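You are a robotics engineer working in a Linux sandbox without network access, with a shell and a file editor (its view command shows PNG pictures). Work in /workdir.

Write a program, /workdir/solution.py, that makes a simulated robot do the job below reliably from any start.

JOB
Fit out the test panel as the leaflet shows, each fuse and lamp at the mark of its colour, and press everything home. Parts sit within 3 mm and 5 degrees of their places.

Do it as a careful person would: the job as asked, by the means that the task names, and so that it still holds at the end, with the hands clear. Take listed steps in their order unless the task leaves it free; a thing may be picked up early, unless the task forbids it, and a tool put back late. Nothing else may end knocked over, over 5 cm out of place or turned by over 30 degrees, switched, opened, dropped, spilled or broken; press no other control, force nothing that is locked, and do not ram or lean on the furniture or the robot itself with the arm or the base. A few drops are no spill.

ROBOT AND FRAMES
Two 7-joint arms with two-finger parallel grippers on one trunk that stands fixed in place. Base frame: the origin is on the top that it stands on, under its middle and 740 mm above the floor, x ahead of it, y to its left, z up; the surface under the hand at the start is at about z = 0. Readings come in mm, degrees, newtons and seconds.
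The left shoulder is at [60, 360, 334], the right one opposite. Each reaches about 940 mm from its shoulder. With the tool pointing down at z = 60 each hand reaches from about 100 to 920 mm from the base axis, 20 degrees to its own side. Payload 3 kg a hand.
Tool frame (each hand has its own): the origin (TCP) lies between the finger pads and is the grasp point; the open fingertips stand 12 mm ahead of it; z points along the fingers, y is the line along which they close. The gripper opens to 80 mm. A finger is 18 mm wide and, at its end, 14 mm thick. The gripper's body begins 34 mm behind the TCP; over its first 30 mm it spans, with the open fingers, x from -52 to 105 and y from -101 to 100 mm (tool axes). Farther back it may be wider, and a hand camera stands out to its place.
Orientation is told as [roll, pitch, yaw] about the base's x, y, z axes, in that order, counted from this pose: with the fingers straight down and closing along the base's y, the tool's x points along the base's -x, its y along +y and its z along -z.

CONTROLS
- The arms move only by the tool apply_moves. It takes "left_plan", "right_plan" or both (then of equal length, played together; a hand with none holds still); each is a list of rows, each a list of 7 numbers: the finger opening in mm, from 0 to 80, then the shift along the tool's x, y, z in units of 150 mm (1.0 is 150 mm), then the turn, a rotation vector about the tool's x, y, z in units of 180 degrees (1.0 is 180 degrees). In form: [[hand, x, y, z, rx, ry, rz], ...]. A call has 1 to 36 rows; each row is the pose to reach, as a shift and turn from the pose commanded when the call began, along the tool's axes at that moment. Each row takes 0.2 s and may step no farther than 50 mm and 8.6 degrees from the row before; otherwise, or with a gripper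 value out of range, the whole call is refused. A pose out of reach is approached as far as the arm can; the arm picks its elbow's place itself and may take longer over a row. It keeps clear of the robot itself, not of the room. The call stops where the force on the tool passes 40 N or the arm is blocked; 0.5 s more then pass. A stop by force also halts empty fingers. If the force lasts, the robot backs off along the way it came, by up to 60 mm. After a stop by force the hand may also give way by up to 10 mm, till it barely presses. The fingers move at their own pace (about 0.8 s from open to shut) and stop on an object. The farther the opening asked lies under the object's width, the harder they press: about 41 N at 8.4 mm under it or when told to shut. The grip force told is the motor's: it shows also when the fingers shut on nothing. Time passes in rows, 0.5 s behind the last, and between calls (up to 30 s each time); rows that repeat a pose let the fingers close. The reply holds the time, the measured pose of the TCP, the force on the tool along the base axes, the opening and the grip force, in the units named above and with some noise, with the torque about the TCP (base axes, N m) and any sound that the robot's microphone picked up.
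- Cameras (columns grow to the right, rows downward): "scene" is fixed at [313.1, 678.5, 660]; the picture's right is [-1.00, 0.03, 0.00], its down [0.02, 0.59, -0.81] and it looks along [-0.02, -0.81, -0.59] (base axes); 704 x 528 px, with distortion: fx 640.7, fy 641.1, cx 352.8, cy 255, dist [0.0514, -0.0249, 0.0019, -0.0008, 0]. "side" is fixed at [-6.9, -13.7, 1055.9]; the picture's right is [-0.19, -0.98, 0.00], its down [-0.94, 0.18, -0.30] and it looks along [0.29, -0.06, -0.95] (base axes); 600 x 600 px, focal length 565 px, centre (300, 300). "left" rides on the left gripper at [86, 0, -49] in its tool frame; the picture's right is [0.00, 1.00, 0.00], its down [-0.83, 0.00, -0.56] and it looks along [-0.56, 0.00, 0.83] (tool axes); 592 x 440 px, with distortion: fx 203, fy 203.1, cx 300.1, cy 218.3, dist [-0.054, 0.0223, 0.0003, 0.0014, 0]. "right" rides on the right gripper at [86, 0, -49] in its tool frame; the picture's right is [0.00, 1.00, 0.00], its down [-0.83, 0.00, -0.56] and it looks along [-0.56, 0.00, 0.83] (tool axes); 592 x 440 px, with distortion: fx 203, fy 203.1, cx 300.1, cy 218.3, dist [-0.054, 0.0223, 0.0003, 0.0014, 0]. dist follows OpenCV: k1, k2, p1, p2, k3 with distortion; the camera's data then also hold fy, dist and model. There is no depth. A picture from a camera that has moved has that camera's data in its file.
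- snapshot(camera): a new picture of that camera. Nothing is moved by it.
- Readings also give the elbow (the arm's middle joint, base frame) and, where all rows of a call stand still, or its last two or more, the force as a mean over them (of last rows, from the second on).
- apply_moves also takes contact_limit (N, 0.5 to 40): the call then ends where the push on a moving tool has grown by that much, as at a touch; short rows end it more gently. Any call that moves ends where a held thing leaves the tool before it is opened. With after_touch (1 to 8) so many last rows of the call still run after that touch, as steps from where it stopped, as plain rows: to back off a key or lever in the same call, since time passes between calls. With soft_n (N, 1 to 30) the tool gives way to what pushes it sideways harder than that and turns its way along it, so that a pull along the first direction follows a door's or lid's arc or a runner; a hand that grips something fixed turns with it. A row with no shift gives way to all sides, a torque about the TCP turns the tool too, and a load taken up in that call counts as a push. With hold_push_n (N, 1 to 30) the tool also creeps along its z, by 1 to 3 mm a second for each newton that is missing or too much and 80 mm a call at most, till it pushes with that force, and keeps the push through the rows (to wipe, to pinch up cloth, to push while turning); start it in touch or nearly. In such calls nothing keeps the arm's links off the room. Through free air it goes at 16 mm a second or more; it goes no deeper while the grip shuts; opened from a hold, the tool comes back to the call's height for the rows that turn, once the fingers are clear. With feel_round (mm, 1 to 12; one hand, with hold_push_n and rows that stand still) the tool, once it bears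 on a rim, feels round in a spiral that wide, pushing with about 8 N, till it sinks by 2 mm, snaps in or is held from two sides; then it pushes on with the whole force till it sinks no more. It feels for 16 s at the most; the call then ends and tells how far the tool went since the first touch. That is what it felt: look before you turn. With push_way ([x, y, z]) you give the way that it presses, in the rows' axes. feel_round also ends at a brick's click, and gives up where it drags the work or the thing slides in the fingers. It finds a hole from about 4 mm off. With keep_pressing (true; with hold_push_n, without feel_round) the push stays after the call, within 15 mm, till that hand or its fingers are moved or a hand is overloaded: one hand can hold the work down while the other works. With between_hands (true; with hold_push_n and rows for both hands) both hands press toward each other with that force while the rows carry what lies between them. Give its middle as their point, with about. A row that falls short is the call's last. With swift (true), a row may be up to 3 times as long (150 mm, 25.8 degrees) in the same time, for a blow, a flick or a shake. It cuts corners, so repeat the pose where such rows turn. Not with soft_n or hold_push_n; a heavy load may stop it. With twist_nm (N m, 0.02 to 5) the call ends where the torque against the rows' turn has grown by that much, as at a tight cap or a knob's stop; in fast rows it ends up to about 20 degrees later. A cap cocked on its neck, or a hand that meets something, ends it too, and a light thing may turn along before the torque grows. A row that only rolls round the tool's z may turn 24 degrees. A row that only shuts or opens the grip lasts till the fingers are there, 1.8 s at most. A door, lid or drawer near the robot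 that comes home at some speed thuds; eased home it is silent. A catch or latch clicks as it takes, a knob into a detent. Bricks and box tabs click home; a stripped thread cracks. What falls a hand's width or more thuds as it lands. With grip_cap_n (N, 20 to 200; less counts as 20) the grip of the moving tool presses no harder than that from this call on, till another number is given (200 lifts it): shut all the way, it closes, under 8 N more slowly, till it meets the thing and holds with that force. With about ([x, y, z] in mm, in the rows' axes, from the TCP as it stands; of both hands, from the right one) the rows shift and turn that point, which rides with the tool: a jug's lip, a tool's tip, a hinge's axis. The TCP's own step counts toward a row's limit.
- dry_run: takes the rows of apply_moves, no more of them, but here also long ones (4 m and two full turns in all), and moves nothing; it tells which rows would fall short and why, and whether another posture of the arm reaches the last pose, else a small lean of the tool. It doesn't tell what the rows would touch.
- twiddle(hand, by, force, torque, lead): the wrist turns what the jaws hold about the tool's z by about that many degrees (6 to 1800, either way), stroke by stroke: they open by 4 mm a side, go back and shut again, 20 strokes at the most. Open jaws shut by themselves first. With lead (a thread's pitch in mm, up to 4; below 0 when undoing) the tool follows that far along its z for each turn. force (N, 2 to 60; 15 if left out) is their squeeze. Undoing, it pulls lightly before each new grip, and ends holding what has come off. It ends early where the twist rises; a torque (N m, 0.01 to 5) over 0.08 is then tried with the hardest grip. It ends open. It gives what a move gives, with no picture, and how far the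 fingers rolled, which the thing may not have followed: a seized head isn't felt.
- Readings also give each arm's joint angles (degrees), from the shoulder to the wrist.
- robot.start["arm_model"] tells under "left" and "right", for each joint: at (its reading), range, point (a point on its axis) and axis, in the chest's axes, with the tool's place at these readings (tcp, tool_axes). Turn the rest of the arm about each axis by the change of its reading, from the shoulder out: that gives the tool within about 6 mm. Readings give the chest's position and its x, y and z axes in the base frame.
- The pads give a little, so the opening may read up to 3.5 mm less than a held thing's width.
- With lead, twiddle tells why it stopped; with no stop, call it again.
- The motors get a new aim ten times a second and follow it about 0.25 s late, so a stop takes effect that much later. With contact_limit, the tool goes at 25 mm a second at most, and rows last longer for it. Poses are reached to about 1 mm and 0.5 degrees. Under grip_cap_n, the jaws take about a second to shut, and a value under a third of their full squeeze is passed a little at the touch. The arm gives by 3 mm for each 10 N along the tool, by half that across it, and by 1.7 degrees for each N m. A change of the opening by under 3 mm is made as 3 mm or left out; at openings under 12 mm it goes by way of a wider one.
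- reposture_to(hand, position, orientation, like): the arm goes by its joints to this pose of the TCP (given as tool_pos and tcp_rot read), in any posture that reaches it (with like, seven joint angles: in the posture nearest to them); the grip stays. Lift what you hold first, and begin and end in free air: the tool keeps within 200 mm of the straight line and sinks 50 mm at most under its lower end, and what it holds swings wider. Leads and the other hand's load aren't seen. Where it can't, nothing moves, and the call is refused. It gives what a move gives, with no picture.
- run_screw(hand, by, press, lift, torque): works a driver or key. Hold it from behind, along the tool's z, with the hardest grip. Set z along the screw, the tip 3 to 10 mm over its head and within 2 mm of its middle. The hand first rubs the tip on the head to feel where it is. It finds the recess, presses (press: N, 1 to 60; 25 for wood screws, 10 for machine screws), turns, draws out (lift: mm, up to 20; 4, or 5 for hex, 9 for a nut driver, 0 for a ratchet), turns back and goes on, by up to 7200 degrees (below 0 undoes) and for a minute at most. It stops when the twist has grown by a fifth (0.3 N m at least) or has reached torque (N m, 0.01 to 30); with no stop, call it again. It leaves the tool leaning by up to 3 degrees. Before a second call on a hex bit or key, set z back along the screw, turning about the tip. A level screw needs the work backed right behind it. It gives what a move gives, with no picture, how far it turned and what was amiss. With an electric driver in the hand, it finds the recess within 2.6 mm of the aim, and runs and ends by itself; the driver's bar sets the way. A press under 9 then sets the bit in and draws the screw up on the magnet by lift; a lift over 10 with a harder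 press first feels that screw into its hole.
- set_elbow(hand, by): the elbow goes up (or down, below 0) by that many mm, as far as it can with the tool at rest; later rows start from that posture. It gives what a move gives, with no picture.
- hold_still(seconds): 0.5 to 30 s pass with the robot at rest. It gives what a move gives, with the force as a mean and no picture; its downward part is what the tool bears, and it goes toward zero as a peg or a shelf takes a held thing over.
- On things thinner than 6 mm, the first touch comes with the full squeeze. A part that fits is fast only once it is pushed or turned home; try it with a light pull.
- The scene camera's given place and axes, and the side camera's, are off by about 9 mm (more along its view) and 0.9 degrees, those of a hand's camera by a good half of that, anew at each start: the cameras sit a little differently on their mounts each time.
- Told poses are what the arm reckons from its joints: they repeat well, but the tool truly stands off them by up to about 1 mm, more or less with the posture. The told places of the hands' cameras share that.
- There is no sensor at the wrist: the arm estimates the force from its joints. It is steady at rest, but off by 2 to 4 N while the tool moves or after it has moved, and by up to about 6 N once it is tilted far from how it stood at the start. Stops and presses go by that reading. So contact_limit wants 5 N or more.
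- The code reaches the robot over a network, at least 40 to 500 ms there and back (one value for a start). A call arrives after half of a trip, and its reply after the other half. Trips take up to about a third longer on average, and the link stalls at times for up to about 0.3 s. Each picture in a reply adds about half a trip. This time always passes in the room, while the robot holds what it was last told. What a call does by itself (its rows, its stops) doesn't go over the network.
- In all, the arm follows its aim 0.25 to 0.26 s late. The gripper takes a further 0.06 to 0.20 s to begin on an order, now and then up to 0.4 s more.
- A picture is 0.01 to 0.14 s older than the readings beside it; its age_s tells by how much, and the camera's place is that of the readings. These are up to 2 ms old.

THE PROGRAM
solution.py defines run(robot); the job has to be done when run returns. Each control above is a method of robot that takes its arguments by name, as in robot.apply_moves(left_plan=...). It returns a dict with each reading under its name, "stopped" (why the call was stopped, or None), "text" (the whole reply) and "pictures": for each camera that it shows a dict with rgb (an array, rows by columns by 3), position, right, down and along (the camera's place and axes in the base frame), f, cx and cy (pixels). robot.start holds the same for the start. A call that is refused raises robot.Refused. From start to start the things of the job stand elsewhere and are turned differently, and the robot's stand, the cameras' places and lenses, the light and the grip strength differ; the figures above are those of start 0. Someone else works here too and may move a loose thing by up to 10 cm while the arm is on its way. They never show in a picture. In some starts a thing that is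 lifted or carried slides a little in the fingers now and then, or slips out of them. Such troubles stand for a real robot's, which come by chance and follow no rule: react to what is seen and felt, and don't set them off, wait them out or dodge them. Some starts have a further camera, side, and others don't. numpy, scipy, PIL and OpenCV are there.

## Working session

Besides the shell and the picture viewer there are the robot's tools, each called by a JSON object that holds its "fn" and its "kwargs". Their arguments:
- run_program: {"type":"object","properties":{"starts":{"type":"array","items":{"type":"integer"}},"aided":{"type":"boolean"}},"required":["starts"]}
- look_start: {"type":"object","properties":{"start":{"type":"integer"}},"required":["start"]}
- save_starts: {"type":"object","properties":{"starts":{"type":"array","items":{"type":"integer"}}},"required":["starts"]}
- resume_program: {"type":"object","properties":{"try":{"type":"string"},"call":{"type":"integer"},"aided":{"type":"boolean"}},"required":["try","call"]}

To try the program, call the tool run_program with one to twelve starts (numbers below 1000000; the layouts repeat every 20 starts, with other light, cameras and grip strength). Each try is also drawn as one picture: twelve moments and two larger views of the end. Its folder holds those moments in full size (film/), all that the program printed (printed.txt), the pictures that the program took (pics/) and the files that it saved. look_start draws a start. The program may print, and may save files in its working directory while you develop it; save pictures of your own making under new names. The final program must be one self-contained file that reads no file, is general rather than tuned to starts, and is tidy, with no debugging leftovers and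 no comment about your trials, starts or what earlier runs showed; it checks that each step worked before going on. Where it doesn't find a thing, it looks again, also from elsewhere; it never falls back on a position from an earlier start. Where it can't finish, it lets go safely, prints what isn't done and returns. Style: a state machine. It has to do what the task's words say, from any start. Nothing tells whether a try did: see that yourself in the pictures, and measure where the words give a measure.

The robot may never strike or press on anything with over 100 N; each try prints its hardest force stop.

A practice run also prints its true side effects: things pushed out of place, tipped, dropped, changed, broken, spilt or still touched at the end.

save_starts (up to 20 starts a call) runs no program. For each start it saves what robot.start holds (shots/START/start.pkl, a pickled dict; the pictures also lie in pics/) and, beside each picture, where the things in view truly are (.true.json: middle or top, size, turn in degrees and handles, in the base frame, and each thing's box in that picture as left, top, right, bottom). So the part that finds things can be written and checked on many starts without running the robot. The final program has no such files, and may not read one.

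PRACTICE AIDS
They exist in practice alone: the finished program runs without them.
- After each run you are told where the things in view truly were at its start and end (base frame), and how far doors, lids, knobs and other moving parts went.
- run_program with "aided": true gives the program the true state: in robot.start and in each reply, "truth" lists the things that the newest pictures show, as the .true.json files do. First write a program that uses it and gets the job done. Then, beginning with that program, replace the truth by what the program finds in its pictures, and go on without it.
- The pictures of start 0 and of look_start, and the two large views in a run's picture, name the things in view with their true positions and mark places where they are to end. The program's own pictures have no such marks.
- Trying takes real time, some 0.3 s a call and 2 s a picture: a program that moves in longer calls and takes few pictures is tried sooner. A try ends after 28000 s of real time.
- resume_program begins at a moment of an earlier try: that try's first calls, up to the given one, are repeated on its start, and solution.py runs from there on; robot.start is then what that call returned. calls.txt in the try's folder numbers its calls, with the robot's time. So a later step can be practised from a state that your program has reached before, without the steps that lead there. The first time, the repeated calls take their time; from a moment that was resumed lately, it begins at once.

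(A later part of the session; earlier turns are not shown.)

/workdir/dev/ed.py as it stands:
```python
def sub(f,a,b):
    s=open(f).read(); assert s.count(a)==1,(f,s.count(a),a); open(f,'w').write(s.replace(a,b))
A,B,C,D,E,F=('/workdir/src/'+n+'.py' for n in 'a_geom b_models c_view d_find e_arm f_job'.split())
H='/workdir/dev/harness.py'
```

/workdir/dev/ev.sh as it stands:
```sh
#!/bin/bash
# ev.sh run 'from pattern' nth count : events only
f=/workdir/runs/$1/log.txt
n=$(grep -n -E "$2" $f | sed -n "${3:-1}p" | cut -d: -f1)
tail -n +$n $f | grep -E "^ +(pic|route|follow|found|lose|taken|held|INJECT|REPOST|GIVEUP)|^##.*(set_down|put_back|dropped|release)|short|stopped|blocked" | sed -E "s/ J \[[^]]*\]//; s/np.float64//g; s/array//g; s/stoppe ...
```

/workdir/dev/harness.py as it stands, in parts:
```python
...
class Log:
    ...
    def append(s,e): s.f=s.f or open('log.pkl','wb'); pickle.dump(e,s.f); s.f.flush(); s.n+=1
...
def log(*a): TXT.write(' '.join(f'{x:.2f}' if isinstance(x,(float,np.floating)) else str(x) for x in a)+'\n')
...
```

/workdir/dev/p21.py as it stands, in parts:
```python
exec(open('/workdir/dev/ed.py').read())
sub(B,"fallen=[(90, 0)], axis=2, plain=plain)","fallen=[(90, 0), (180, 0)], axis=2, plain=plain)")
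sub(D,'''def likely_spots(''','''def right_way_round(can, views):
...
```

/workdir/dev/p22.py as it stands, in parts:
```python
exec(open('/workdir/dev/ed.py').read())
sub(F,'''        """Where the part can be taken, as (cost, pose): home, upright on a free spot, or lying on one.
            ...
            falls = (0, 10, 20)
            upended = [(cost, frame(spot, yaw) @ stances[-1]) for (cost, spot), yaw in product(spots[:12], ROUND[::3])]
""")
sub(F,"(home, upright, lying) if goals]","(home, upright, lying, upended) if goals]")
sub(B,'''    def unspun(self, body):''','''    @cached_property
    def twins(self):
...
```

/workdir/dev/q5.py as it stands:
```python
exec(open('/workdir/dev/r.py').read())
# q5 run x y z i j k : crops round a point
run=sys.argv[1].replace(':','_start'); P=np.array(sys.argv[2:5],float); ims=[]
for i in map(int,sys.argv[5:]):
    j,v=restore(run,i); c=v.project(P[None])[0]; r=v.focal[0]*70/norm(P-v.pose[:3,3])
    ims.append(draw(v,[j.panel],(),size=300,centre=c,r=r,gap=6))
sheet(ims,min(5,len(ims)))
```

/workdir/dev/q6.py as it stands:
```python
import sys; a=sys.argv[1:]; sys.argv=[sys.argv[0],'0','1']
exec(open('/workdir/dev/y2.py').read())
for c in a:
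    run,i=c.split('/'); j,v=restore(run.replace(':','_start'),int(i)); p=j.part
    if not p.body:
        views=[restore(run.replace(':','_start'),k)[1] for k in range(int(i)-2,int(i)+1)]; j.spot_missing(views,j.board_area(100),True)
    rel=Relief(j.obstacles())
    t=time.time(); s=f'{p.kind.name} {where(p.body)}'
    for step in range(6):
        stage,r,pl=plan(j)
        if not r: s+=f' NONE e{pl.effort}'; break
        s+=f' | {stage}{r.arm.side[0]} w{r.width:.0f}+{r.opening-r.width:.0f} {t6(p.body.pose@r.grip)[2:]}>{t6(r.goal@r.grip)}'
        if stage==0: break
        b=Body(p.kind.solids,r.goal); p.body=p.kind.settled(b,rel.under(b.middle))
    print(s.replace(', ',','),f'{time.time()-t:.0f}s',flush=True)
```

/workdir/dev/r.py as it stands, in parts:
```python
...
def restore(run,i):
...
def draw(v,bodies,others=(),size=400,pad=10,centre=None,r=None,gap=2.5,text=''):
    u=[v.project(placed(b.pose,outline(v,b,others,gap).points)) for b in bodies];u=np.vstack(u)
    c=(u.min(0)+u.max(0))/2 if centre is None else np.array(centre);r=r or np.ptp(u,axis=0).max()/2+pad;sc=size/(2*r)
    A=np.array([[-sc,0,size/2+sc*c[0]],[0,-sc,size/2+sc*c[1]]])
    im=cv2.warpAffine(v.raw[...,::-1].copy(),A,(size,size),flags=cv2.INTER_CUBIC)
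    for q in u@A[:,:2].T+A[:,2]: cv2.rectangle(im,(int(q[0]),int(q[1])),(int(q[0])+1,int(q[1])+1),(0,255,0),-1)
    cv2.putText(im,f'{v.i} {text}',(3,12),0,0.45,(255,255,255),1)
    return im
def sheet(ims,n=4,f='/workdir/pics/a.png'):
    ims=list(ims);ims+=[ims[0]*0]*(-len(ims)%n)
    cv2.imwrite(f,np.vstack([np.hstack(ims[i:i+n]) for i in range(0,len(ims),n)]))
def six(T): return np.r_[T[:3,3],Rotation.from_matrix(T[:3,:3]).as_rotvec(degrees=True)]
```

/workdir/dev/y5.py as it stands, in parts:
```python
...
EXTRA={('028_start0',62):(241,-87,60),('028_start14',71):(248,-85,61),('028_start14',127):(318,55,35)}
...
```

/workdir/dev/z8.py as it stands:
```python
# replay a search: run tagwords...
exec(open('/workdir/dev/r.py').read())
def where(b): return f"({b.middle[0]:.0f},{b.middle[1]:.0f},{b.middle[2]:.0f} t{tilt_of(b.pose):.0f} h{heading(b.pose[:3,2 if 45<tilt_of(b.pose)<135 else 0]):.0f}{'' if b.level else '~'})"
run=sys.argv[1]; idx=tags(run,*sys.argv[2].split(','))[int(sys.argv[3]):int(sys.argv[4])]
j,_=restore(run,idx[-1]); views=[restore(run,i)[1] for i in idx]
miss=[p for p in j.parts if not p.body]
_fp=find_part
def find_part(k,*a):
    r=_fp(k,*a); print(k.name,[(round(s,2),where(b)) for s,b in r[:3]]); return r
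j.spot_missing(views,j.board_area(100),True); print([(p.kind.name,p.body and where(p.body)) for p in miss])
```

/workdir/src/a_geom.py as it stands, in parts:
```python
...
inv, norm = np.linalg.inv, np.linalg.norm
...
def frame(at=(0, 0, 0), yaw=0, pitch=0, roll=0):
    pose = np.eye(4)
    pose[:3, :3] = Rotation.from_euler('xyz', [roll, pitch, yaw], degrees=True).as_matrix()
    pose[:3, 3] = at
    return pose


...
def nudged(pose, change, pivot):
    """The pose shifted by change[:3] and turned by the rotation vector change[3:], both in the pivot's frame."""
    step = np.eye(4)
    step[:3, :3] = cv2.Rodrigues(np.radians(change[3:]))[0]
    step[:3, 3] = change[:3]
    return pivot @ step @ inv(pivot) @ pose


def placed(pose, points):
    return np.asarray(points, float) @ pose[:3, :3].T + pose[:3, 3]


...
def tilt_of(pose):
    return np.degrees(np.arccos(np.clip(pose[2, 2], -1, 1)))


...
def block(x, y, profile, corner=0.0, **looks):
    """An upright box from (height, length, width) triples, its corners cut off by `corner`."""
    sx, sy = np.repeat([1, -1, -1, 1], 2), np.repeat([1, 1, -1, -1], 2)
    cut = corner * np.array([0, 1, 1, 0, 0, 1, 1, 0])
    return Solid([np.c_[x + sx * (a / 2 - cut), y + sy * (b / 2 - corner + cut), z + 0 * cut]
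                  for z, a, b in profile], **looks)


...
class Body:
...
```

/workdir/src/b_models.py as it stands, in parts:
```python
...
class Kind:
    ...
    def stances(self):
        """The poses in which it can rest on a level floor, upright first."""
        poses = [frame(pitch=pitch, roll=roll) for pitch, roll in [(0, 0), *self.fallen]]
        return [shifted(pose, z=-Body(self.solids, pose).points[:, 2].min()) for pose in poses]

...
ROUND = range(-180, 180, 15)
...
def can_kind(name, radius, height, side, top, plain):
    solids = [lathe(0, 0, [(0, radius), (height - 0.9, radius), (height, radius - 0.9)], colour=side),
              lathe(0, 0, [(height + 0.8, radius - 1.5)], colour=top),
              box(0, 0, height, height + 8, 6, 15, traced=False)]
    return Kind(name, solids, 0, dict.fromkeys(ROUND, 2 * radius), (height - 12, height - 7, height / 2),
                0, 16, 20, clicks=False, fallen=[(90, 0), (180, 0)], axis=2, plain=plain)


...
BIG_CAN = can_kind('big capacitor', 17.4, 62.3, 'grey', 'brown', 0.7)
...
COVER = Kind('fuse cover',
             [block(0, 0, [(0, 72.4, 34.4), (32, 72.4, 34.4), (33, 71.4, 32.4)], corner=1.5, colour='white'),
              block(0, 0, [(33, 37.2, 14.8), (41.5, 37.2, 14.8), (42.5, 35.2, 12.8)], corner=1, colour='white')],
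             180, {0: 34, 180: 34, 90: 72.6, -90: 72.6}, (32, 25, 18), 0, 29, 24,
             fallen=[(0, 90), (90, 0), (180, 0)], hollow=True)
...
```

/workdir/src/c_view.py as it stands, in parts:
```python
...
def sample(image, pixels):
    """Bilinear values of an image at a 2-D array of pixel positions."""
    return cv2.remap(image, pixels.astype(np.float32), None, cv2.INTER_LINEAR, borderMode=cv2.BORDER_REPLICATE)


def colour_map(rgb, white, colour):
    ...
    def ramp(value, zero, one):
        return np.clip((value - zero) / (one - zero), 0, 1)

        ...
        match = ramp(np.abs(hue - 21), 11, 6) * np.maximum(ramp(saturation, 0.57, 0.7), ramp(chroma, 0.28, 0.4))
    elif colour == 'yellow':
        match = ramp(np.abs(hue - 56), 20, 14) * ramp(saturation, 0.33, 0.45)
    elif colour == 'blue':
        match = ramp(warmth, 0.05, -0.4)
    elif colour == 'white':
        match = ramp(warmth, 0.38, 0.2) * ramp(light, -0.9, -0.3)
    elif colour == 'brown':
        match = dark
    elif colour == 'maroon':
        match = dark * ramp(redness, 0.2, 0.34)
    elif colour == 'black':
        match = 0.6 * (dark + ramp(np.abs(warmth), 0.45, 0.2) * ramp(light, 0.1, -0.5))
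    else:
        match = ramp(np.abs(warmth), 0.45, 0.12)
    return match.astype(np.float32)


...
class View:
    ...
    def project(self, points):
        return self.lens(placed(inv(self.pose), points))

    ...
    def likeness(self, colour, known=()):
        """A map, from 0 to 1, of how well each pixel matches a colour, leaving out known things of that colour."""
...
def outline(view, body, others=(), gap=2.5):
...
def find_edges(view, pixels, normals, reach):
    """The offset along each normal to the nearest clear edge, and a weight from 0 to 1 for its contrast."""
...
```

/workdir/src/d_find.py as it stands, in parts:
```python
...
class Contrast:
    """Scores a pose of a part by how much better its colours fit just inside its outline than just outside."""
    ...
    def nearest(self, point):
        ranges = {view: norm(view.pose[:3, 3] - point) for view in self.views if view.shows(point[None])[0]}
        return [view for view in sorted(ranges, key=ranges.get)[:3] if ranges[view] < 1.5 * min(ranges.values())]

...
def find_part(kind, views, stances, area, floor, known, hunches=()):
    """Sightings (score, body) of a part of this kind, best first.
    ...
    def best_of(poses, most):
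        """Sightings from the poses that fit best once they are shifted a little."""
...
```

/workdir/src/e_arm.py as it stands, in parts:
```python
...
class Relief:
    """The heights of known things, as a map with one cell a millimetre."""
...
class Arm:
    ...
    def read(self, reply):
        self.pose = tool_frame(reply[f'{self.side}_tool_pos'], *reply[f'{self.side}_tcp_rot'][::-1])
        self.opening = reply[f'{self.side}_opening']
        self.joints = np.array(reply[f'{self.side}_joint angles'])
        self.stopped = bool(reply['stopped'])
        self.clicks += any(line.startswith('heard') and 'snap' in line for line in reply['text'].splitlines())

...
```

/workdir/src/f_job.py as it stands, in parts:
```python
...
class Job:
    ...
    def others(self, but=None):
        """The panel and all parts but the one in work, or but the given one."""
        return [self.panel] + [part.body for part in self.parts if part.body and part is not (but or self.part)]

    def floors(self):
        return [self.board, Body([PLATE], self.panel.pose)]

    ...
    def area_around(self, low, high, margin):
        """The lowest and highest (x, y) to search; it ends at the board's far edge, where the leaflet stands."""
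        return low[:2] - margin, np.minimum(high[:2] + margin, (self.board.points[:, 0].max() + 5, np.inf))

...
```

```bash
cd /workdir; python - <<'EOF'
s=open('dev/p22.py').read(); s=s[:s.index("sub(B,'''    def unspun")]
s+='''sub(B,"""    hollow: bool""","""    rolls: tuple = ()       # turns about its x after which its outline is much the same
    hollow: bool""")
sub(B,"(180, 0)], hollow=True)","(180, 0)], rolls=(90, 180, 270), hollow=True)")
sub(D,"""    upright, *fallen = map(poses_in, stances)
    groups = [upright, sum(fallen, [])] + [[pose] for pose in hunches]
    sightings = sorted((entry for poses in groups for entry in best_of(poses, 12)), key=lambda entry: -entry[0])
    if sightings and sightings[0][0] < 0.75:
        leans = list(product((-40, -20, 0, 20, 40), repeat=2))
        sightings += best_of([nudged(body.pose, np.array([0, 0, 0, *lean, 0.0]), frame(body.middle))
                              for (_, body), lean in product(sightings[:4], leans)], 4)
    return sorted(sightings, key=lambda entry: -entry[0])
""","""    upright, *fallen = map(poses_in, stances)
    groups = [upright, sum(fallen, [])] + [[pose] for pose in hunches]
    sightings = ranked(entry for poses in groups for entry in best_of(poses, 12))
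    if sightings and sightings[0][0] < 0.75:
        leans = list(product((-40, -20, 0, 20, 40), repeat=2))
        sightings = ranked(sightings + best_of([nudged(body.pose, np.array([0, 0, 0, *lean, 0.0]), frame(body.middle))
                                                for (_, body), lean in product(sightings[:4], leans)], 4))
    for (_, body), roll in product(sightings[:1], kind.rolls if fallen else ()):
        middle = kind.solids[0].middle
        twin = Body(kind.solids, body.pose @ frame(middle, roll=roll) @ frame(-middle))
        sightings.append(sighting(kind, twin, contrast.nearest(twin.middle), known, 4, floor))
    return ranked(sightings)
""")
sub(D,"def sighting(",\'\'\'def ranked(entries):
    """The entries by their first item, a score, with the best first."""
    return sorted(entries, key=lambda entry: -entry[0])


def sighting(\'\'\')
sub(D,"""        rough.sort(key=lambda entry: -entry[0])
""","""        rough = ranked(rough)
""")
sub(F,"sorted(sightings, key=lambda entry: -entry[0]):","ranked(sightings):")
'''
open('dev/p22.py','w').write(s)
EOF
python dev/p22.py; python dev/z8.py 030_start22 cover,search 0 3;  python dev/z8.py 030_start22 cover,search 3 6; python dev/q6.py 030:22/98 030:6/115; grep -n "key=lambda" src/*.py
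```

```text
fuse cover [(np.float64(0.78), '(252,-56,60 t159 h-2~)'), (np.float64(0.72), '(256,-56,71 t20 h178~)'), (np.float64(0.51), '(257,-56,64 t14 h-1~)')]
[('fuse cover', '(252,-56,60 t159 h-2~)')]
fuse cover [(np.float64(0.38), '(257,-56,68 t133 h177~)'), (0.31, '(273,-75,55 t180 h-93)'), (0.31, '(273,-75,55 t180 h-93)')]
[('fuse cover', None)]
fuse cover (242,127,36 t177 h-49) | 2l w34+7 [48,-48,-18]>[390,236,51,90,70] | 1l w34+14 [48,-90,55]>[390,215,43,-120,-35] | 0l w34+14 [43,60,15]>[241,-56,68,0,15] 2s
blue lamp (291,-47,45 t90 h-72) NONE e135 1s
src/b_models.py:105:        return Body(body.solids, min(choices, key=lambda choice: choice[0])[1], level=True)
src/d_find.py:52:    return sorted(entries, key=lambda entry: -entry[0])
src/d_find.py:75:        return max(fitted(body, loose=False), (score - 0.05, elsewhere), key=lambda entry: entry[0])
src/d_find.py:79:               (score - 0.06 - 0.15 * sunk, kind.unspun(leaning)), key=lambda entry: entry[0])
src/d_find.py:96:    return Body(can.solids, max(poses, key=lambda pose: sum(stripes(pose, view) for view in views)), can.level)
src/e_arm.py:12:        for points in sorted(pieces, key=lambda points: points[:, 2].max()):
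src/f_job.py:229:        for arm in sorted(self.arms, key=lambda arm: arm is not self.arm):
src/f_job.py:312:            return max(fits, key=lambda fit: fit[0])
src/f_job.py:331:        support, panel = max(fits, key=lambda fit: fit[0])
src/f_job.py:376:        for arm in sorted(self.arms, key=lambda arm: arm is not self.arm):
src/f_job.py:391:        self.part = min(waiting, key=lambda part: (part.step, part.tries), default=None)
src/f_job.py:399:            self.use(max(self.arms, key=lambda arm: arm.sign * near[1] + 260 * (arm is self.arm)))
src/f_job.py:437:        arms = sorted(self.arms, key=lambda arm: arm is not self.arm)
```

```bash
cd /workdir; cat > dev/q7.py <<'EOF'
exec(open('/workdir/dev/r.py').read())
for run,idx,pose in (('029_start62',(51,52,53,54),frame((400,204,12+42.5),174,180)),('030_start22',(96,97,98),None)):
    j,_=restore(run,idx[-1]); views=[restore(run,i)[1] for i in idx]; floor=Relief(j.floors()).under
    if pose is None: pose=frame((242,127,36+21.7),-49)@frame(roll=180)
    else: pose=frame((400,204,12+42.5),84,0,180)
    s,b=sighting(COVER,Body(COVER.solids,pose),views,j.others(),4,floor); print(run,round(s,2),six(b.pose))
    for w in (1.5,2,2.4,2.8,3.2,3.6):
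        r=Body([block(0,0,[(0,72.4-2*w,34.4-2*w)])],b.pose); m=[]
        for v in views:
            l=outline(v,r); o,wt=find_edges(v,v.project(placed(r.pose,l.points)),l.normals,1.5); m.append((np.mean(np.minimum(2*wt,1)*(abs(o)<.7)),np.median(o)))
        print(w,np.array(m).T.ravel())
EOF
python dev/q7.py
```

```text
029_start62 0.04 [400.26 202.67  53.67 133.98 120.2    0.  ]
1.5 [ 0.03  0.05  0.04  0.06 -0.28 -0.14 -0.25 -0.69]
2 [ 0.03  0.06  0.05  0.1  -0.26 -0.05 -0.35 -0.42]
2.4 [ 0.03  0.07  0.03  0.07 -0.3  -0.48 -0.14 -0.04]
2.8 [ 0.03  0.09  0.03  0.04 -0.19 -0.29 -0.26 -0.08]
3.2 [ 0.03  0.08  0.04  0.06 -0.38 -0.17 -0.58 -0.28]
3.6 [ 0.03  0.05  0.04  0.07 -0.08 -0.2  -0.37 -0.46]
030_start22 0.86 [242.59 127.57  57.57 162.58 -73.98  -3.86]
1.5 [ 0.11  0.    0.   -0.47 -1.88 -1.8 ]
2 [ 0.14  0.15  0.14 -1.16 -1.24 -1.57]
2.4 [ 0.47  0.47  0.29 -0.71 -0.81 -0.96]
2.8 [ 0.82  0.59  0.65 -0.29 -0.33 -0.55]
3.2 [ 0.87  0.55  0.57  0.11  0.15 -0.09]
3.6 [0.74 0.34 0.49 0.39 0.56 0.27]
```

```bash
cd /workdir; cat > dev/p23.py <<'EOF'
exec(open('/workdir/dev/ed.py').read())
sub(B,"""(42.5, 35.2, 12.8)], corner=1, colour='white')],
""","""(42.5, 35.2, 12.8)], corner=1, colour='white'),
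              block(0, 0, [(0, 66.4, 28.4)])],
""")
EOF
python dev/p23.py; python dev/z8.py 030_start22 cover,search 0 3; python dev/z8.py 029_start62 cover,search 0 3; python dev/z8.py 029_start62 cover,search 3 6; cat dev/y5.py
```

```text
fuse cover [(np.float64(0.83), '(257,-56,70 t22 h179~)'), (np.float64(0.74), '(257,-56,71 t25 h-1~)'), (np.float64(0.72), '(256,-56,71 t20 h178~)')]
[('fuse cover', '(257,-56,70 t22 h179~)')]
fuse cover [(0.62, '(407,183,28 t90 h-92)'), (0.62, '(407,183,28 t90 h-92)'), (0.51, '(407,188,33 t0 h178)')]
[('fuse cover', '(407,183,28 t90 h-92)')]
fuse cover [(0.85, '(400,204,32 t180 h174)'), (0.84, '(400,204,32 t180 h174)'), (0.84, '(400,204,32 t180 h-6)')]
[('fuse cover', '(400,204,32 t180 h174)')]
# search regression: first three pictures of each search after a drop; the reference is the pose at the next lift
exec(open('/workdir/dev/r.py').read())
from multiprocessing import Pool
import os
KINDS=sys.argv[1].split(',') if len(sys.argv)>1 else ['']
EXTRA={('028_start0',62):(241,-87,60),('028_start14',71):(248,-85,61),('028_start14',127):(318,55,35)}
def one(run):
    out=[]; L=logof(run); T=[t for t,_ in L]
    for i in range(1,len(L)-3):
        if T[i].endswith('search') and not T[i-1].endswith('search') and T[i+2].endswith('search'):
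            j,_=restore(run,i); p=j.part
            if p.body is not None or not any(w in p.kind.name for w in KINDS): continue
            ref=EXTRA.get((run,i))
            if ref is None:
                k=next((k for k in range(i+3,len(L)) if not T[k].endswith('search')),None)
                n=next((n for n in range(k or len(L),len(L)) if T[n].split()[-1] in('lift','search','verify')),None)
                if n is None or T[n].endswith('search') or L[n][1]['job']['part']!=L[i][1]['job']['part'] or n-k>8: continue
                ref=restore(run,n-1)[0].part.body.middle
            views=[restore(run,m)[1] for m in (i,i+1,i+2)]
            near=views[1].tool[:3,3]-(90,0,0)
            if norm((near-ref)[:2])>130: continue
            known=[j.panel]+[q.body for q in j.parts if q.body]
            S=find_part(p.kind,views,p.kind.stances,j.area_around(near,near,170),Relief(j.floors()).under,known,[j.seat()])
            S=[(s,b) for s,b in S if all(norm(b.middle-o.body.middle)>18 or p.kind is COVER and o.kind in FUSES.values() for o in j.parts if o.body)]
            good=max([s for s,b in S if norm(b.middle-ref)<18]+[0]); bad=max([s for s,b in S if norm(b.middle-ref)>30]+[0])
            out.append((p.kind.name,good,bad,f"{run.replace('_start',':')}/{i}"))
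    _L.clear(); return out
runs=[d.split('/')[-1] for p in os.environ.get('R','028 027_start47 027_start56 025_start46 024_start36 020').split() for d in sorted(glob.glob(f'/workdir/runs/{p}*'))]
with Pool(2) as p: R=sum(p.map(one,runs,chunksize=1),[])
for name in sorted({n.split()[-1] if 'cap' not in n else n for n,*_ in R}):
    Q=[r for r in R if r[0].endswith(name)]
    print(name,len(Q),'good',' '.join(f'{g:.2f}@{w}' for _,g,b,w in sorted(Q,key=lambda r:r[1])[:4]),'| false',' '.join(f'{b:.2f}@{w}' for _,g,b,w in sorted(Q,key=lambda r:-r[2])[:3]))
```

```bash
cd /workdir; python - <<'EOF'
s=open('dev/y5.py').read()
s=s.replace("ref=EXTRA.get((run,i))","ref=EXTRA.get((run,i)); tl=None")
s=s.replace("ref=restore(run,n-1)[0].part.body.middle","rb=restore(run,n-1)[0].part.body; ref=rb.middle; tl=tilt_of(rb.pose)")
s=s.replace("good=max([s for s,b in S if norm(b.middle-ref)<18]+[0]); bad=max([s for s,b in S if norm(b.middle-ref)>30]+[0])",
"same=lambda b: tl is None or abs(tilt_of(b.pose)-tl)<40\n            good=max([s for s,b in S if norm(b.middle-ref)<18 and same(b)]+[0]); bad=max([s for s,b in S if norm(b.middle-ref)>30 or not same(b)]+[0])")
s=s.replace("""sorted(Q,key=lambda r:-r[2])[:3]))""","""sorted(Q,key=lambda r:-r[2])[:3]),'| margin',' '.join(f'{g-b:.2f}@{w}' for _,g,b,w in sorted(Q,key=lambda r:r[1]-r[2])[:6]))""")
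open('dev/y5.py','w').write(s)
EOF
time R='028 030 025_start46 024_start36' python dev/y5.py cover,cap
```

```text
big capacitor 8 good 0.42@030:16/180 0.52@030:1/168 0.54@030:6/272 0.55@028:21/231 | false 0.50@030:6/272 0.42@028:9/198 0.42@030:11/201 | margin 0.04@030:6/272 0.11@030:16/180 0.13@030:1/168 0.15@028:21/231 0.15@028:31/221 0.17@028:0/253
cover 31 good 0.00@028:14/178 0.58@028:0/62 0.65@028:14/71 0.66@030:6/74 | false 0.89@028:14/178 0.80@028:21/73 0.79@030:16/97 | margin -0.89@028:14/178 0.07@028:47/98 0.09@028:21/73 0.12@028:47/142 0.12@028:9/102 0.13@030:1/93
small capacitor 10 good 0.66@030:16/164 0.66@030:22/189 0.69@030:1/151 0.69@030:27/174 | false 0.67@028:9/184 0.66@028:14/312 0.66@028:0/239 | margin 0.04@030:27/174 0.04@028:0/239 0.04@030:1/151 0.08@030:22/189 0.10@030:16/164 0.11@028:9/184
real	4m39.920s
user	8m45.872s
sys	0m2.122s
```

```bash
cd /workdir; cat > dev/p24.py <<'EOF'
exec(open('/workdir/dev/ed.py').read())
sub(B,"fallen=[(90, 0), (180, 0)], axis=2, plain=plain)","fallen=[(90, 0)], axis=2, plain=plain)")
sub(F,"""            upended = [(cost, frame(spot, yaw) @ stances[-1]) for (cost, spot), yaw in product(spots[:12], ROUND[::3])]
""","""            upended = [(cost, frame(spot, yaw) @ stance)
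                       for (cost, spot), yaw, stance in product(spots[:12], ROUND[::3], stances) if tilt_of(stance) > 135]
""")
EOF
python dev/p24.py; sed -n '/def goal_stages/,/return \[goals/p' src/f_job.py; dev/ev.sh 030_start22 '## big capacitor plan' 1 22 170; dev/ev.sh 030_start22 '## relay plan' 3 14 170
```

```text
    def goal_stages(self):
        """Where the part can be taken, as (cost, pose): home, or a free spot, there upright, lying or upside down.

        Where the hand cannot get low enough, it is let go a little above the spot.
        """
        kind, spots = self.part.kind, self.free_spots()
        home = [(abs(yaw) * (not kind.period), self.seat() @ frame(yaw=yaw))
                for yaw in ROUND if yaw % (kind.period or 15) == 0]
        upright = [(cost + 10 * fall + 0.3 * abs(wrapped(yaw, kind.period or 15)), frame(spot + (0, 0, fall), yaw))
                   for (cost, spot), yaw, fall in product(spots, ROUND, (0, 6))]
        stances = [shifted(stance, *-Body(kind.solids, stance).points.mean(0)[:2]) for stance in kind.stances]
        sides, falls, upended = [stance for stance in stances if 45 < tilt_of(stance) < 135], (0,), []
        if tilt_of(self.part.body.pose) > 135:
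            falls = (0, 10, 20)
            upended = [(cost, frame(spot, yaw) @ stance)
                       for (cost, spot), yaw, stance in product(spots[:12], ROUND[::3], stances) if tilt_of(stance) > 135]
            sides = [side @ frame(yaw=spin) for side, spin in product(sides, range(0, 1 if kind.period else 180, 30))]
        lying = [(cost + 5 * fall, frame(spot + (0, 0, fall), yaw) @ stance)
                 for (cost, spot), yaw, fall, stance in product(spots[:12], ROUND[::3], falls, sides)]
        return [goals for goals in (home, upright, lying, upended) if goals]
 route (326,-354,51 t2 h-0~) stage 0 dry 3 effort 136 ('right',35,49,([326,-354,60,-14,15,2]),([339,-176,85,-15,15,-0]))
202: follow 3 (326,-354,50 t0 h-0~) off 0.95 score 0.70
203: taken score 0.60
 INJECT lift 4 5
## big capacitor dropped
 found big capacitor None
 found big capacitor (250,148,44 t91 h133~)
 route (250,148,44 t91 h133~) stage 1 dry 48 effort 40000 None
 route (250,148,44 t91 h133~) stage 2 dry 9 effort 2434 ('left',35,49,([243,155,44,-47,9,-0]),([353,380,17,0,10,-0]))
216: follow 3 (255,125,31 t90 h-47~) off 27.28 score 0.49
 route (255,125,31 t90 h-47~) stage 1 dry 8 effort 2615 ('right',35,49,([264,119,39,-64,47,-23]),([381,124,62,0,-40,0]))
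219: follow 3 (257,128,35 t91 h-47~) off 5.46 score 0.39
 lose big capacitor 0.39
 found big capacitor (213,-49,51 t90 h-90)
 route (213,-49,51 t90 h-90) stage 1 dry 14 effort 1081 ('right',35,49,([211,-35,58,96,-19,-16]),([358,-492,39,-90,70,0]))
225: follow 3 (216,-142,59 t90 h180~) off 93.59 score 0.69
 route (216,-142,59 t90 h180~) stage 1 dry 10 effort 3376 ('left',35,49,([194,-142,62,1,-20,-5]),([356,383,63,60,70,0]))
228: follow 3 (215,-143,60 t90 h180~) off 2.20 score 0.09
 lose big capacitor 0.09
 found big capacitor None
 found big capacitor (250,148,45 t91 h134~)
 route (250,148,45 t91 h134~) stage 1 dry 51 effort 40000 None
 route (219,-172,84 t1 h0~) stage 0 dry 2 effort 91 ('right',27,41,([219,-172,79,0,26,-0]),([218,-171,72,0,25,-0]))
291: follow 3 (219,-171,84 t2 h0~) off 0.54 score 0.76
292: taken score 0.91
 mv 1078 r 4 c6 [218.8 -171.7 78.8] [-1.1 26.1 -0.4] F [1.3 -1.2 -0.3] w 27.10 TOUCH2
## relay release
 route (235,-353,52 t0 h-0) stage 0 dry 3 effort 148 ('right',27,41,([235,-353,47,-0,30,-0]),([219,-235,72,0,30,-0]))
294: follow 1 (237,-349,52 t0 h0) off 4.21 score 0.87
295: follow 1 (236,-349,52 t0 h0) off 0.48 score 0.96
296: taken score 0.91
297: held False [0.8 0.1 -35.8 0.2 -0.4 -0. ]
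## relay put_back
 mv 1100 r 13 c6 [236.5 -348.7 57.5] [-0.2 29.7 0.4] F [1.3 -0.2 0.4] w 27.10 TOUCH12
 route (237,-349,63 t0 h0~) stage 0 dry 3 effort 239 ('right',27,41,([237,-349,58,0,30,-0]),([219,-235,72,0,30,-0]))
300: follow 3 (237,-347,63 t1 h1~) off 1.44 score 0.68
```

```bash
cd /workdir; cat dev/z10.py; python dev/z8.py 030_start22 big,search 0 3;  python dev/q5.py 030:22 331 -354 50 202 205 206 207 297; cp pics/a.png pics/b.png; grep -E "^ +pic 20[4-8]$" -B2 runs/030_start22/log.txt | cut -c1-100 | head -20
```

```text
# z10 run:index ... : outline of the part in work, and its colour map
exec(open('/workdir/dev/r.py').read())
top=[];bot=[]
for a in sys.argv[1:]:
    run,i=a.split('/'); run=run.replace(':','_start'); j,v=restore(run,int(i)); k=j.part.kind
    if j.held is not None: b=j.load(v.tool); others=()
    else: others=j.others(); s,b=sighting(k,j.part.body,[v],others,3)
    c=Contrast(k.solids,[v],others)
    top.append(draw(v,[b],others,size=300,pad=25,text=f'c{c(b,[v],others)[0]:.2f} e{fit_pose([v],b,(.01,)*6,others,(1.5,))[1]:.2f}'))
    v.raw=cv2.cvtColor((v.likeness(k.solids[0].colour,others)*255).astype(np.uint8),cv2.COLOR_GRAY2RGB); bot.append(draw(v,[b],others,size=300,pad=25))
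sheet(top+bot,len(top))
big capacitor [(0.77, '(275,-48,51 t118 h87~)'), (0.66, '(272,-60,51 t90 h75~)'), (0.63, '(273,-57,51 t98 h78~)')]
[('big capacitor', '(275,-48,51 t118 h87~)')]
   INJECT lift 4 5
     mv 642 r 5  [ 326.7 -354.   169.7] [ -0.3  15.1 -15.2] F [-0.1 -1.2 -2.1] w 0.00 J [ -2 -25   2
     pic 204
--
## big capacitor search t 1003.30 call 644
     mv 645 r 5  [ 366.8 -414.   169.8] [-0.1 24.8 -0.2] F [ 0.2 -0.5  0.7] w 79.20 J [ -5 -10  -3 1
     pic 205
     mv 647 r 3  [ 416.8 -353.2  170.2] [-0.2 24.8  0.2] F [ 0.3 -2.6  0.4] w 79.20 J [  0  -3   1 1
     pic 206
     mv 649 r 3  [ 366.  -294.3  169.4] [-0.2 24.8  0.1] F [ 1.8 -2.5 -1.3] w 79.20 J [  4 -10   6 1
     pic 207
--
     mv 651 r 4  [ 366.6 -294.1  239.5] [ 0.  24.8  0.3] F [ 1.2 -2.2 -0.2] w 79.20 J [  4 -18   5 1
     mv 652 r 5  [ 339.9 -159.3  240.1] [-0.2 25.  -0.2] F [-0.6 -1.9  0.2] w 79.20 J [ 14 -15  16 1
     pic 208
```

View /workdir/pics/b.png

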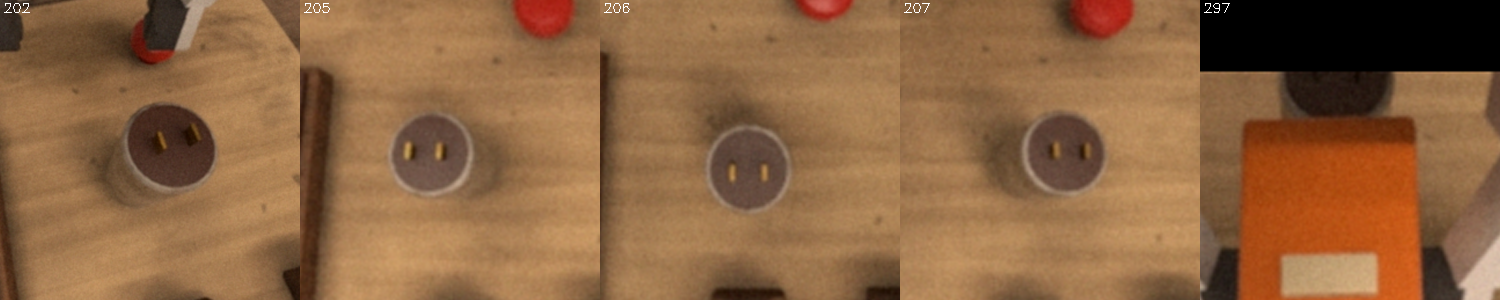

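```bash
cd /workdir; cat > dev/q8.py <<'EOF'
exec(open('/workdir/dev/r.py').read())
def where(b): return f"({b.middle[0]:.0f},{b.middle[1]:.0f},{b.middle[2]:.0f} t{tilt_of(b.pose):.0f}{'' if b.level else '~'})"
ims=[];bot=[];b2=[]
for run,i,xy in (('030_start22',205,(331,-354)),('030_start16',180,(324,-356)),('030_start1',168,(328,-356)),('030_start6',272,(323,-357)),('028_start21',231,(325,-355))):
    j,_=restore(run,i); views=[restore(run,k)[1] for k in range(i,i+3)]; k=BIG_CAN; known=j.others(); floor=Relief(j.floors()).under
    s,b=sighting(k,Body(k.solids,frame((*xy,12))),views,known,4,floor); C=Contrast(k.solids,views,known)
    near=np.array([*xy,0.]); S=find_part(k,views,k.stances,j.area_around(near,near,170),floor,known)
    v=views[1]
    def col(p):
        c=np.log(sample(v.rgb,v.project(np.array([[p]],float)))[0,0]/v.camera.white+.04); return np.array([c[0]-c[1],c[0]-c[2],c[1]-np.median(np.log(v.rgb[...,1]/v.camera.white[1]+.04))])
    print(run,round(s,2),where(b),'contrast',C(b,views,known)[0].round(2),[(round(s,2),where(q)) for s,q in S[:2]],'top',col(b.middle+(10,0,22)),'wood',col(b.middle+(10,45,-40)))
    ims.append(draw(views[0],[b],(),size=240,pad=20,gap=5))
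    for out,c in ((bot,'grey'),(b2,'brown')):
        views[0].raw=cv2.cvtColor((views[0].likeness(c,known)*255).astype(np.uint8),cv2.COLOR_GRAY2RGB); out.append(draw(views[0],[b],(),size=240,pad=20,gap=5))
sheet(ims+bot+b2,5)
EOF
python dev/q8.py
```

```text
030_start22 0.42 (328,-352,53 t0) contrast 0.27 [(0.41, '(328,-352,53 t0)'), (0.41, '(328,-352,53 t0)')] top [ 0.12  0.12 -0.14] wood [0.15 0.4  0.27]
030_start16 0.39 (326,-355,52 t0) contrast 0.23 [(0.46, '(324,-356,52 t0)'), (0.43, '(326,-357,52 t0)')] top [ 0.15  0.15 -0.17] wood [0.14 0.38 0.28]
030_start1 0.49 (328,-356,52 t0) contrast 0.29 [(0.52, '(328,-356,52 t0)'), (0.48, '(328,-356,52 t0)')] top [ 0.12  0.12 -0.25] wood [0.14 0.37 0.13]
030_start6 0.54 (323,-357,52 t0) contrast 0.25 [(0.54, '(323,-357,52 t0)'), (0.51, '(320,-358,52 t0)')] top [ 0.16  0.15 -0.23] wood [0.14 0.38 0.14]
028_start21 0.54 (325,-357,52 t0) contrast 0.31 [(0.56, '(325,-357,52 t0)'), (0.54, '(325,-357,52 t0)')] top [ 0.14  0.14 -0.22] wood [0.13 0.34 0.15]
```

View /workdir/pics/a.png

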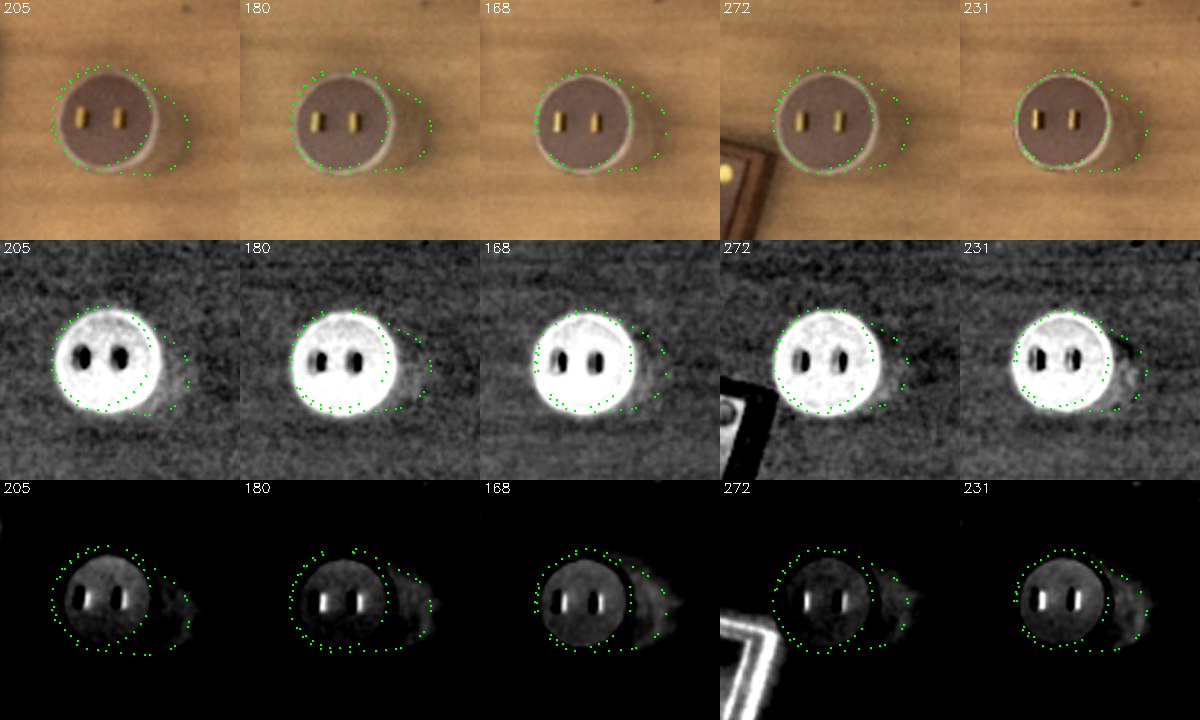

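```bash
cd /workdir; cat dev/y4.py | head -40; R='027 029' python dev/y4.py sah big 2>&1 | tail -6; cat > dev/p25.py <<'EOF'
exec(open('/workdir/dev/ed.py').read())
sub(C,"""        match = dark
""","""        match = np.maximum(dark, ramp(green - blue, 0.14, 0.06) * ramp(redness, 0.03, 0.08) * ramp(light, 0.15, -0.05))
""")
EOF
python dev/p25.py; python dev/q8.py;  R='027 029' python dev/y4.py sah big 2>&1 | tail -6
```

```text
# regression on normal runs: survey, approach, grasp, held
exec(open('/workdir/dev/r.py').read())
from multiprocessing import Pool
import os
from collections import defaultdict
START={'blue fuse':[(280,224)],'yellow fuse':[(280,94)],'red fuse':[(280,159)],'fuse cover':[(400,95),(400,160),(400,225)],'blue lamp':[(205,160)],'yellow lamp':[(205,225)],'red lamp':[(205,95)],'small capacitor':[(325,-435)],'big capacitor':[(325,-355)],'knob':[(410,-395)],'relay':[(235,-355),(235,-435)]}
MODE=sys.argv[1]; KINDS=sys.argv[2].split(',') if len(sys.argv)>2 else ['']
def want(k): return any(w in k.name for w in KINDS)
def one(run):
    out=[]; L=logof(run)
    if 's' in MODE:
        i0=tags(run,'approach')[0]; j,_=restore(run,i0); cams=L[i0][1]['job']['cams']
        vs=[]
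        for t,r in L[1:7]:
            side,p=list(r['pictures'].items())[0]; vs.append(View(p,Camera(*cams[side]),80))
        for k in dict.fromkeys(p.kind for p in j.parts):
            if not want(k): continue
            S=find_part(k,vs,[frame((0,0,k.raised))],j.board_area(0),Relief(j.floors()).under,[j.panel])
            for xy in START[k.name]:
                hit=[(s,b) for s,b in S if norm(b.middle[:2]-xy)<4 and tilt_of(b.pose)<8]
                out.append(('survey',k.name,hit[0][0] if hit else 0,run))
                if hit and (not hit[0][1].level or abs(hit[0][1].pose[2,3]-12-k.raised)>2.5): out.append(('leaning',k.name,1,run))
            out.append(('false',k.name,-max([s for s,b in S if min(norm(b.middle[:2]-xy) for xy in START[k.name])>18]+[0]),run))
    if '017' in run: return out
    for i,(t,r) in enumerate(L):
        if not r.get('job') or r['job']['part'] is None: continue
        st=t.split()[-1]
        if not(st in('approach','grasp') and 'a' in MODE or st in ('lift','align') and 'h' in MODE): continue
        j,v=restore(run,i); k=j.part.kind
        if not want(k): continue
        if st in('approach','grasp'): out.append((st,k.name,sighting(k,j.part.body,[v],j.others(),3 if st=='approach' else .7)[0],f'{run}/{i}'))
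        elif j.held is not None and v.hand and j.arm.opening>5:
            nxt=L[i+1][1]['job']['held']; ok=j.measure_held(v)
            b=j.load(v.tool); sc=(Contrast(k.solids,[v],())(b,[v])[0]+2*fit_pose([v],b,(.01,)*6,(),(1.5,))[1])/3/k.plain
            out.append(('held',k.name,sc*ok,f'{run}/{i}'))
            if nxt is not None: out.append(('helddiff',k.name,-norm((nxt-j.held)[:3,3]),f'{run}/{i}'))
    _L.clear()
    return out
runs=[d.split('/')[-1] for p in os.environ.get('R','021 024').split() for d in sorted(glob.glob(f'/workdir/runs/{p}*'))]
with Pool(2) as p: R=sum(p.map(one,runs,chunksize=1),[])
false big 20 med -0.28 -0.37@027:53 -0.35@027:50 -0.34@027:51
grasp big 20 med 0.62 0.48@027:54/86 0.49@027:47/80 0.5@027:47/91
held big 57 med 0.8 0.61@027:53/85 0.63@027:53/86 0.68@029:58/79
helddiff big 38 med -0.0 -0.0@027:47/92 -0.0@027:47/93 -0.0@027:48/81
leaning big 8 med 1.0 1.0@027:47 1.0@027:48 1.0@027:49
survey big 20 med 0.66 0.56@029:62 0.57@027:52 0.58@027:53
030_start22 0.62 (328,-352,53 t0) contrast 0.55 [(0.62, '(328,-352,53 t0)'), (0.62, '(328,-352,53 t0)')] top [ 0.12  0.12 -0.14] wood [0.15 0.4  0.27]
030_start16 0.64 (326,-355,52 t0) contrast 0.58 [(0.66, '(326,-357,52 t0)'), (0.61, '(326,-355,52 t0)')] top [ 0.15  0.15 -0.17] wood [0.14 0.38 0.28]
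030_start1 0.72 (328,-356,52 t0) contrast 0.62 [(0.76, '(328,-356,52 t0)'), (0.33, '(305,-264,51 t90)')] top [ 0.12  0.12 -0.25] wood [0.14 0.37 0.13]
030_start6 0.78 (323,-357,52 t0) contrast 0.59 [(0.78, '(323,-357,52 t0)'), (0.39, '(304,-271,51 t90)')] top [ 0.16  0.15 -0.23] wood [0.14 0.38 0.14]
028_start21 0.78 (325,-357,52 t0) contrast 0.64 [(0.8, '(325,-357,52 t0)'), (0.25, '(259,-255,51 t90)')] top [ 0.14  0.14 -0.22] wood [0.13 0.34 0.15]
false big 20 med 0.0 0.0@027:47 0.0@027:48 0.0@027:49
grasp big 20 med 0.57 0.41@027:54/86 0.42@027:47/80 0.44@027:47/91
held big 57 med 0.78 0.59@027:53/85 0.59@027:53/86 0.69@027:53/87
helddiff big 38 med -0.0 -1.56@027:49/98 -1.5@029:58/79 -0.59@029:47/91
leaning big 9 med 1.0 1.0@027:47 1.0@027:51 1.0@027:53
survey big 20 med 0.78 0.67@029:62 0.7@027:52 0.7@027:53
```

```bash
cd /workdir; python dev/z10.py 030:22/297 030:22/296 029:47/110 2>&1 | tail -2; dev/ev.sh 030_start22 '## relay put_back' 1 40 120 | grep -E "held|route"
```

```text
 route (237,-349,63 t0 h0~) stage 0 dry 3 effort 239 ('right',27,41,([237,-349,58,0,30,-0]),([219,-235,72,0,30,-0]))
302: held False [0.1 -0.9 -36.2 -1.5 -0.3 1. ]
 route (237,-347,63 t2 h1~) stage 0 dry 3 effort 285 ('right',27,41,([237,-348,58,-0,29,-2]),([219,-235,72,0,30,-0]))
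307: held False [0.2 -0.7 -36. -1.1 -0.3 0.6]
 route (238,-347,62 t1 h0~) stage 0 dry 3 effort 276 ('right',27,41,([242,-347,69,-1,45,-1]),([223,-235,84,0,45,-0]))
 route (237,-346,64 t3 h0~) stage 0 dry 3 effort 351 ('right',27,41,([237,-347,59,-2,33,-3]),([219,-235,72,0,35,-0]))
321: held True [0.5 -0. -35.8 -0.3 -0.5 0.5]
322: held True [-0.1 -0.5 -35.6 0.1 0.4 0.3]
323: held True [-0.4 -0.2 -61.2 -0. 0.5 0.3]
```

View /workdir/pics/a.png

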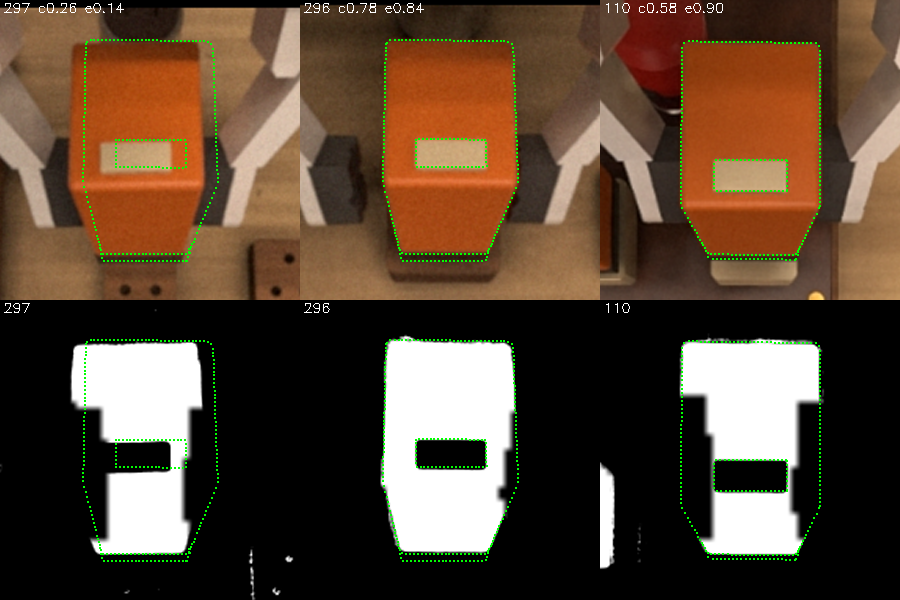

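```bash
cd /workdir; grep -E "^   cal" runs/030_start22/log.txt runs/022_start22/log.txt | cut -c1-200; grep -E "^   panel" runs/030_start22/log.txt | awk '{print $2,$3,$4,$5,$6,$7}' | uniq | sed -n '1p;10p;20p;30p;35p;40p;45p'; grep -E "^   (held|follow)" runs/030_start22/log.txt | tail -42 | head -14
```

```text
runs/030_start22/log.txt:   cal right True [ 2.1 -5.3  7.1 -0.6 -0.4  0. ] [ 280.1 -118.1   34.8    0.     0.     0. ] [235.9 204.9 171.5]
runs/030_start22/log.txt:   cal left True [-0.2  2.4 -5.4 -0.4 -0.  -0.3] [ 280.3 -119.9   35.4    0.     0.     0.1] [216.  184.8 153.3]
runs/022_start22/log.txt:   cal right True [ 0.4 -4.9  7.  -0.5  0.1  0.3] [ 280.2 -118.2   35.     0.     0.    -0.2] [237.5 205.1 171.5]
runs/022_start22/log.txt:   cal left True [ 0.3  2.4 -5.2 -0.4 -0.  -0.6] [ 280.3 -119.9   35.1    0.     0.     0.3] [207.6 176.1 142.4]
True [ 280.4 -120. 35.5 0.
True [ 280.4 -117.8 35.5 0.3]
True [ 280.3 -117.8 35.2 -0.1]
   held True [  5.7   1.3 -43.8  -0.7 -10.3  15. ]
   follow 3 (325,-432,43 t1 h0~) off 1.49 score 0.68
   held True [  1.3   1.9 -38.9   1.1  -1.4  15. ]
   held True [  0.4   1.2 -39.7  -0.1  -0.   15.4]
   held True [  0.5   1.  -39.8  -0.2  -0.   15.4]
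   follow 3 (326,-354,50 t0 h-0~) off 0.95 score 0.70
   follow 3 (255,125,31 t90 h-47~) off 27.28 score 0.49
   follow 3 (257,128,35 t91 h-47~) off 5.46 score 0.39
   follow 3 (216,-142,59 t90 h180~) off 93.59 score 0.69
   follow 3 (215,-143,60 t90 h180~) off 2.20 score 0.09
   follow 3 (263,134,37 t90 h-47~) off 20.51 score 0.55
   follow 3 (263,133,36 t88 h-47~) off 0.96 score 0.19
   follow 3 (263,122,33 t90 h-46~) off 8.91 score 0.52
   follow 3 (262,122,34 t92 h-47~) off 0.59 score 0.50
```

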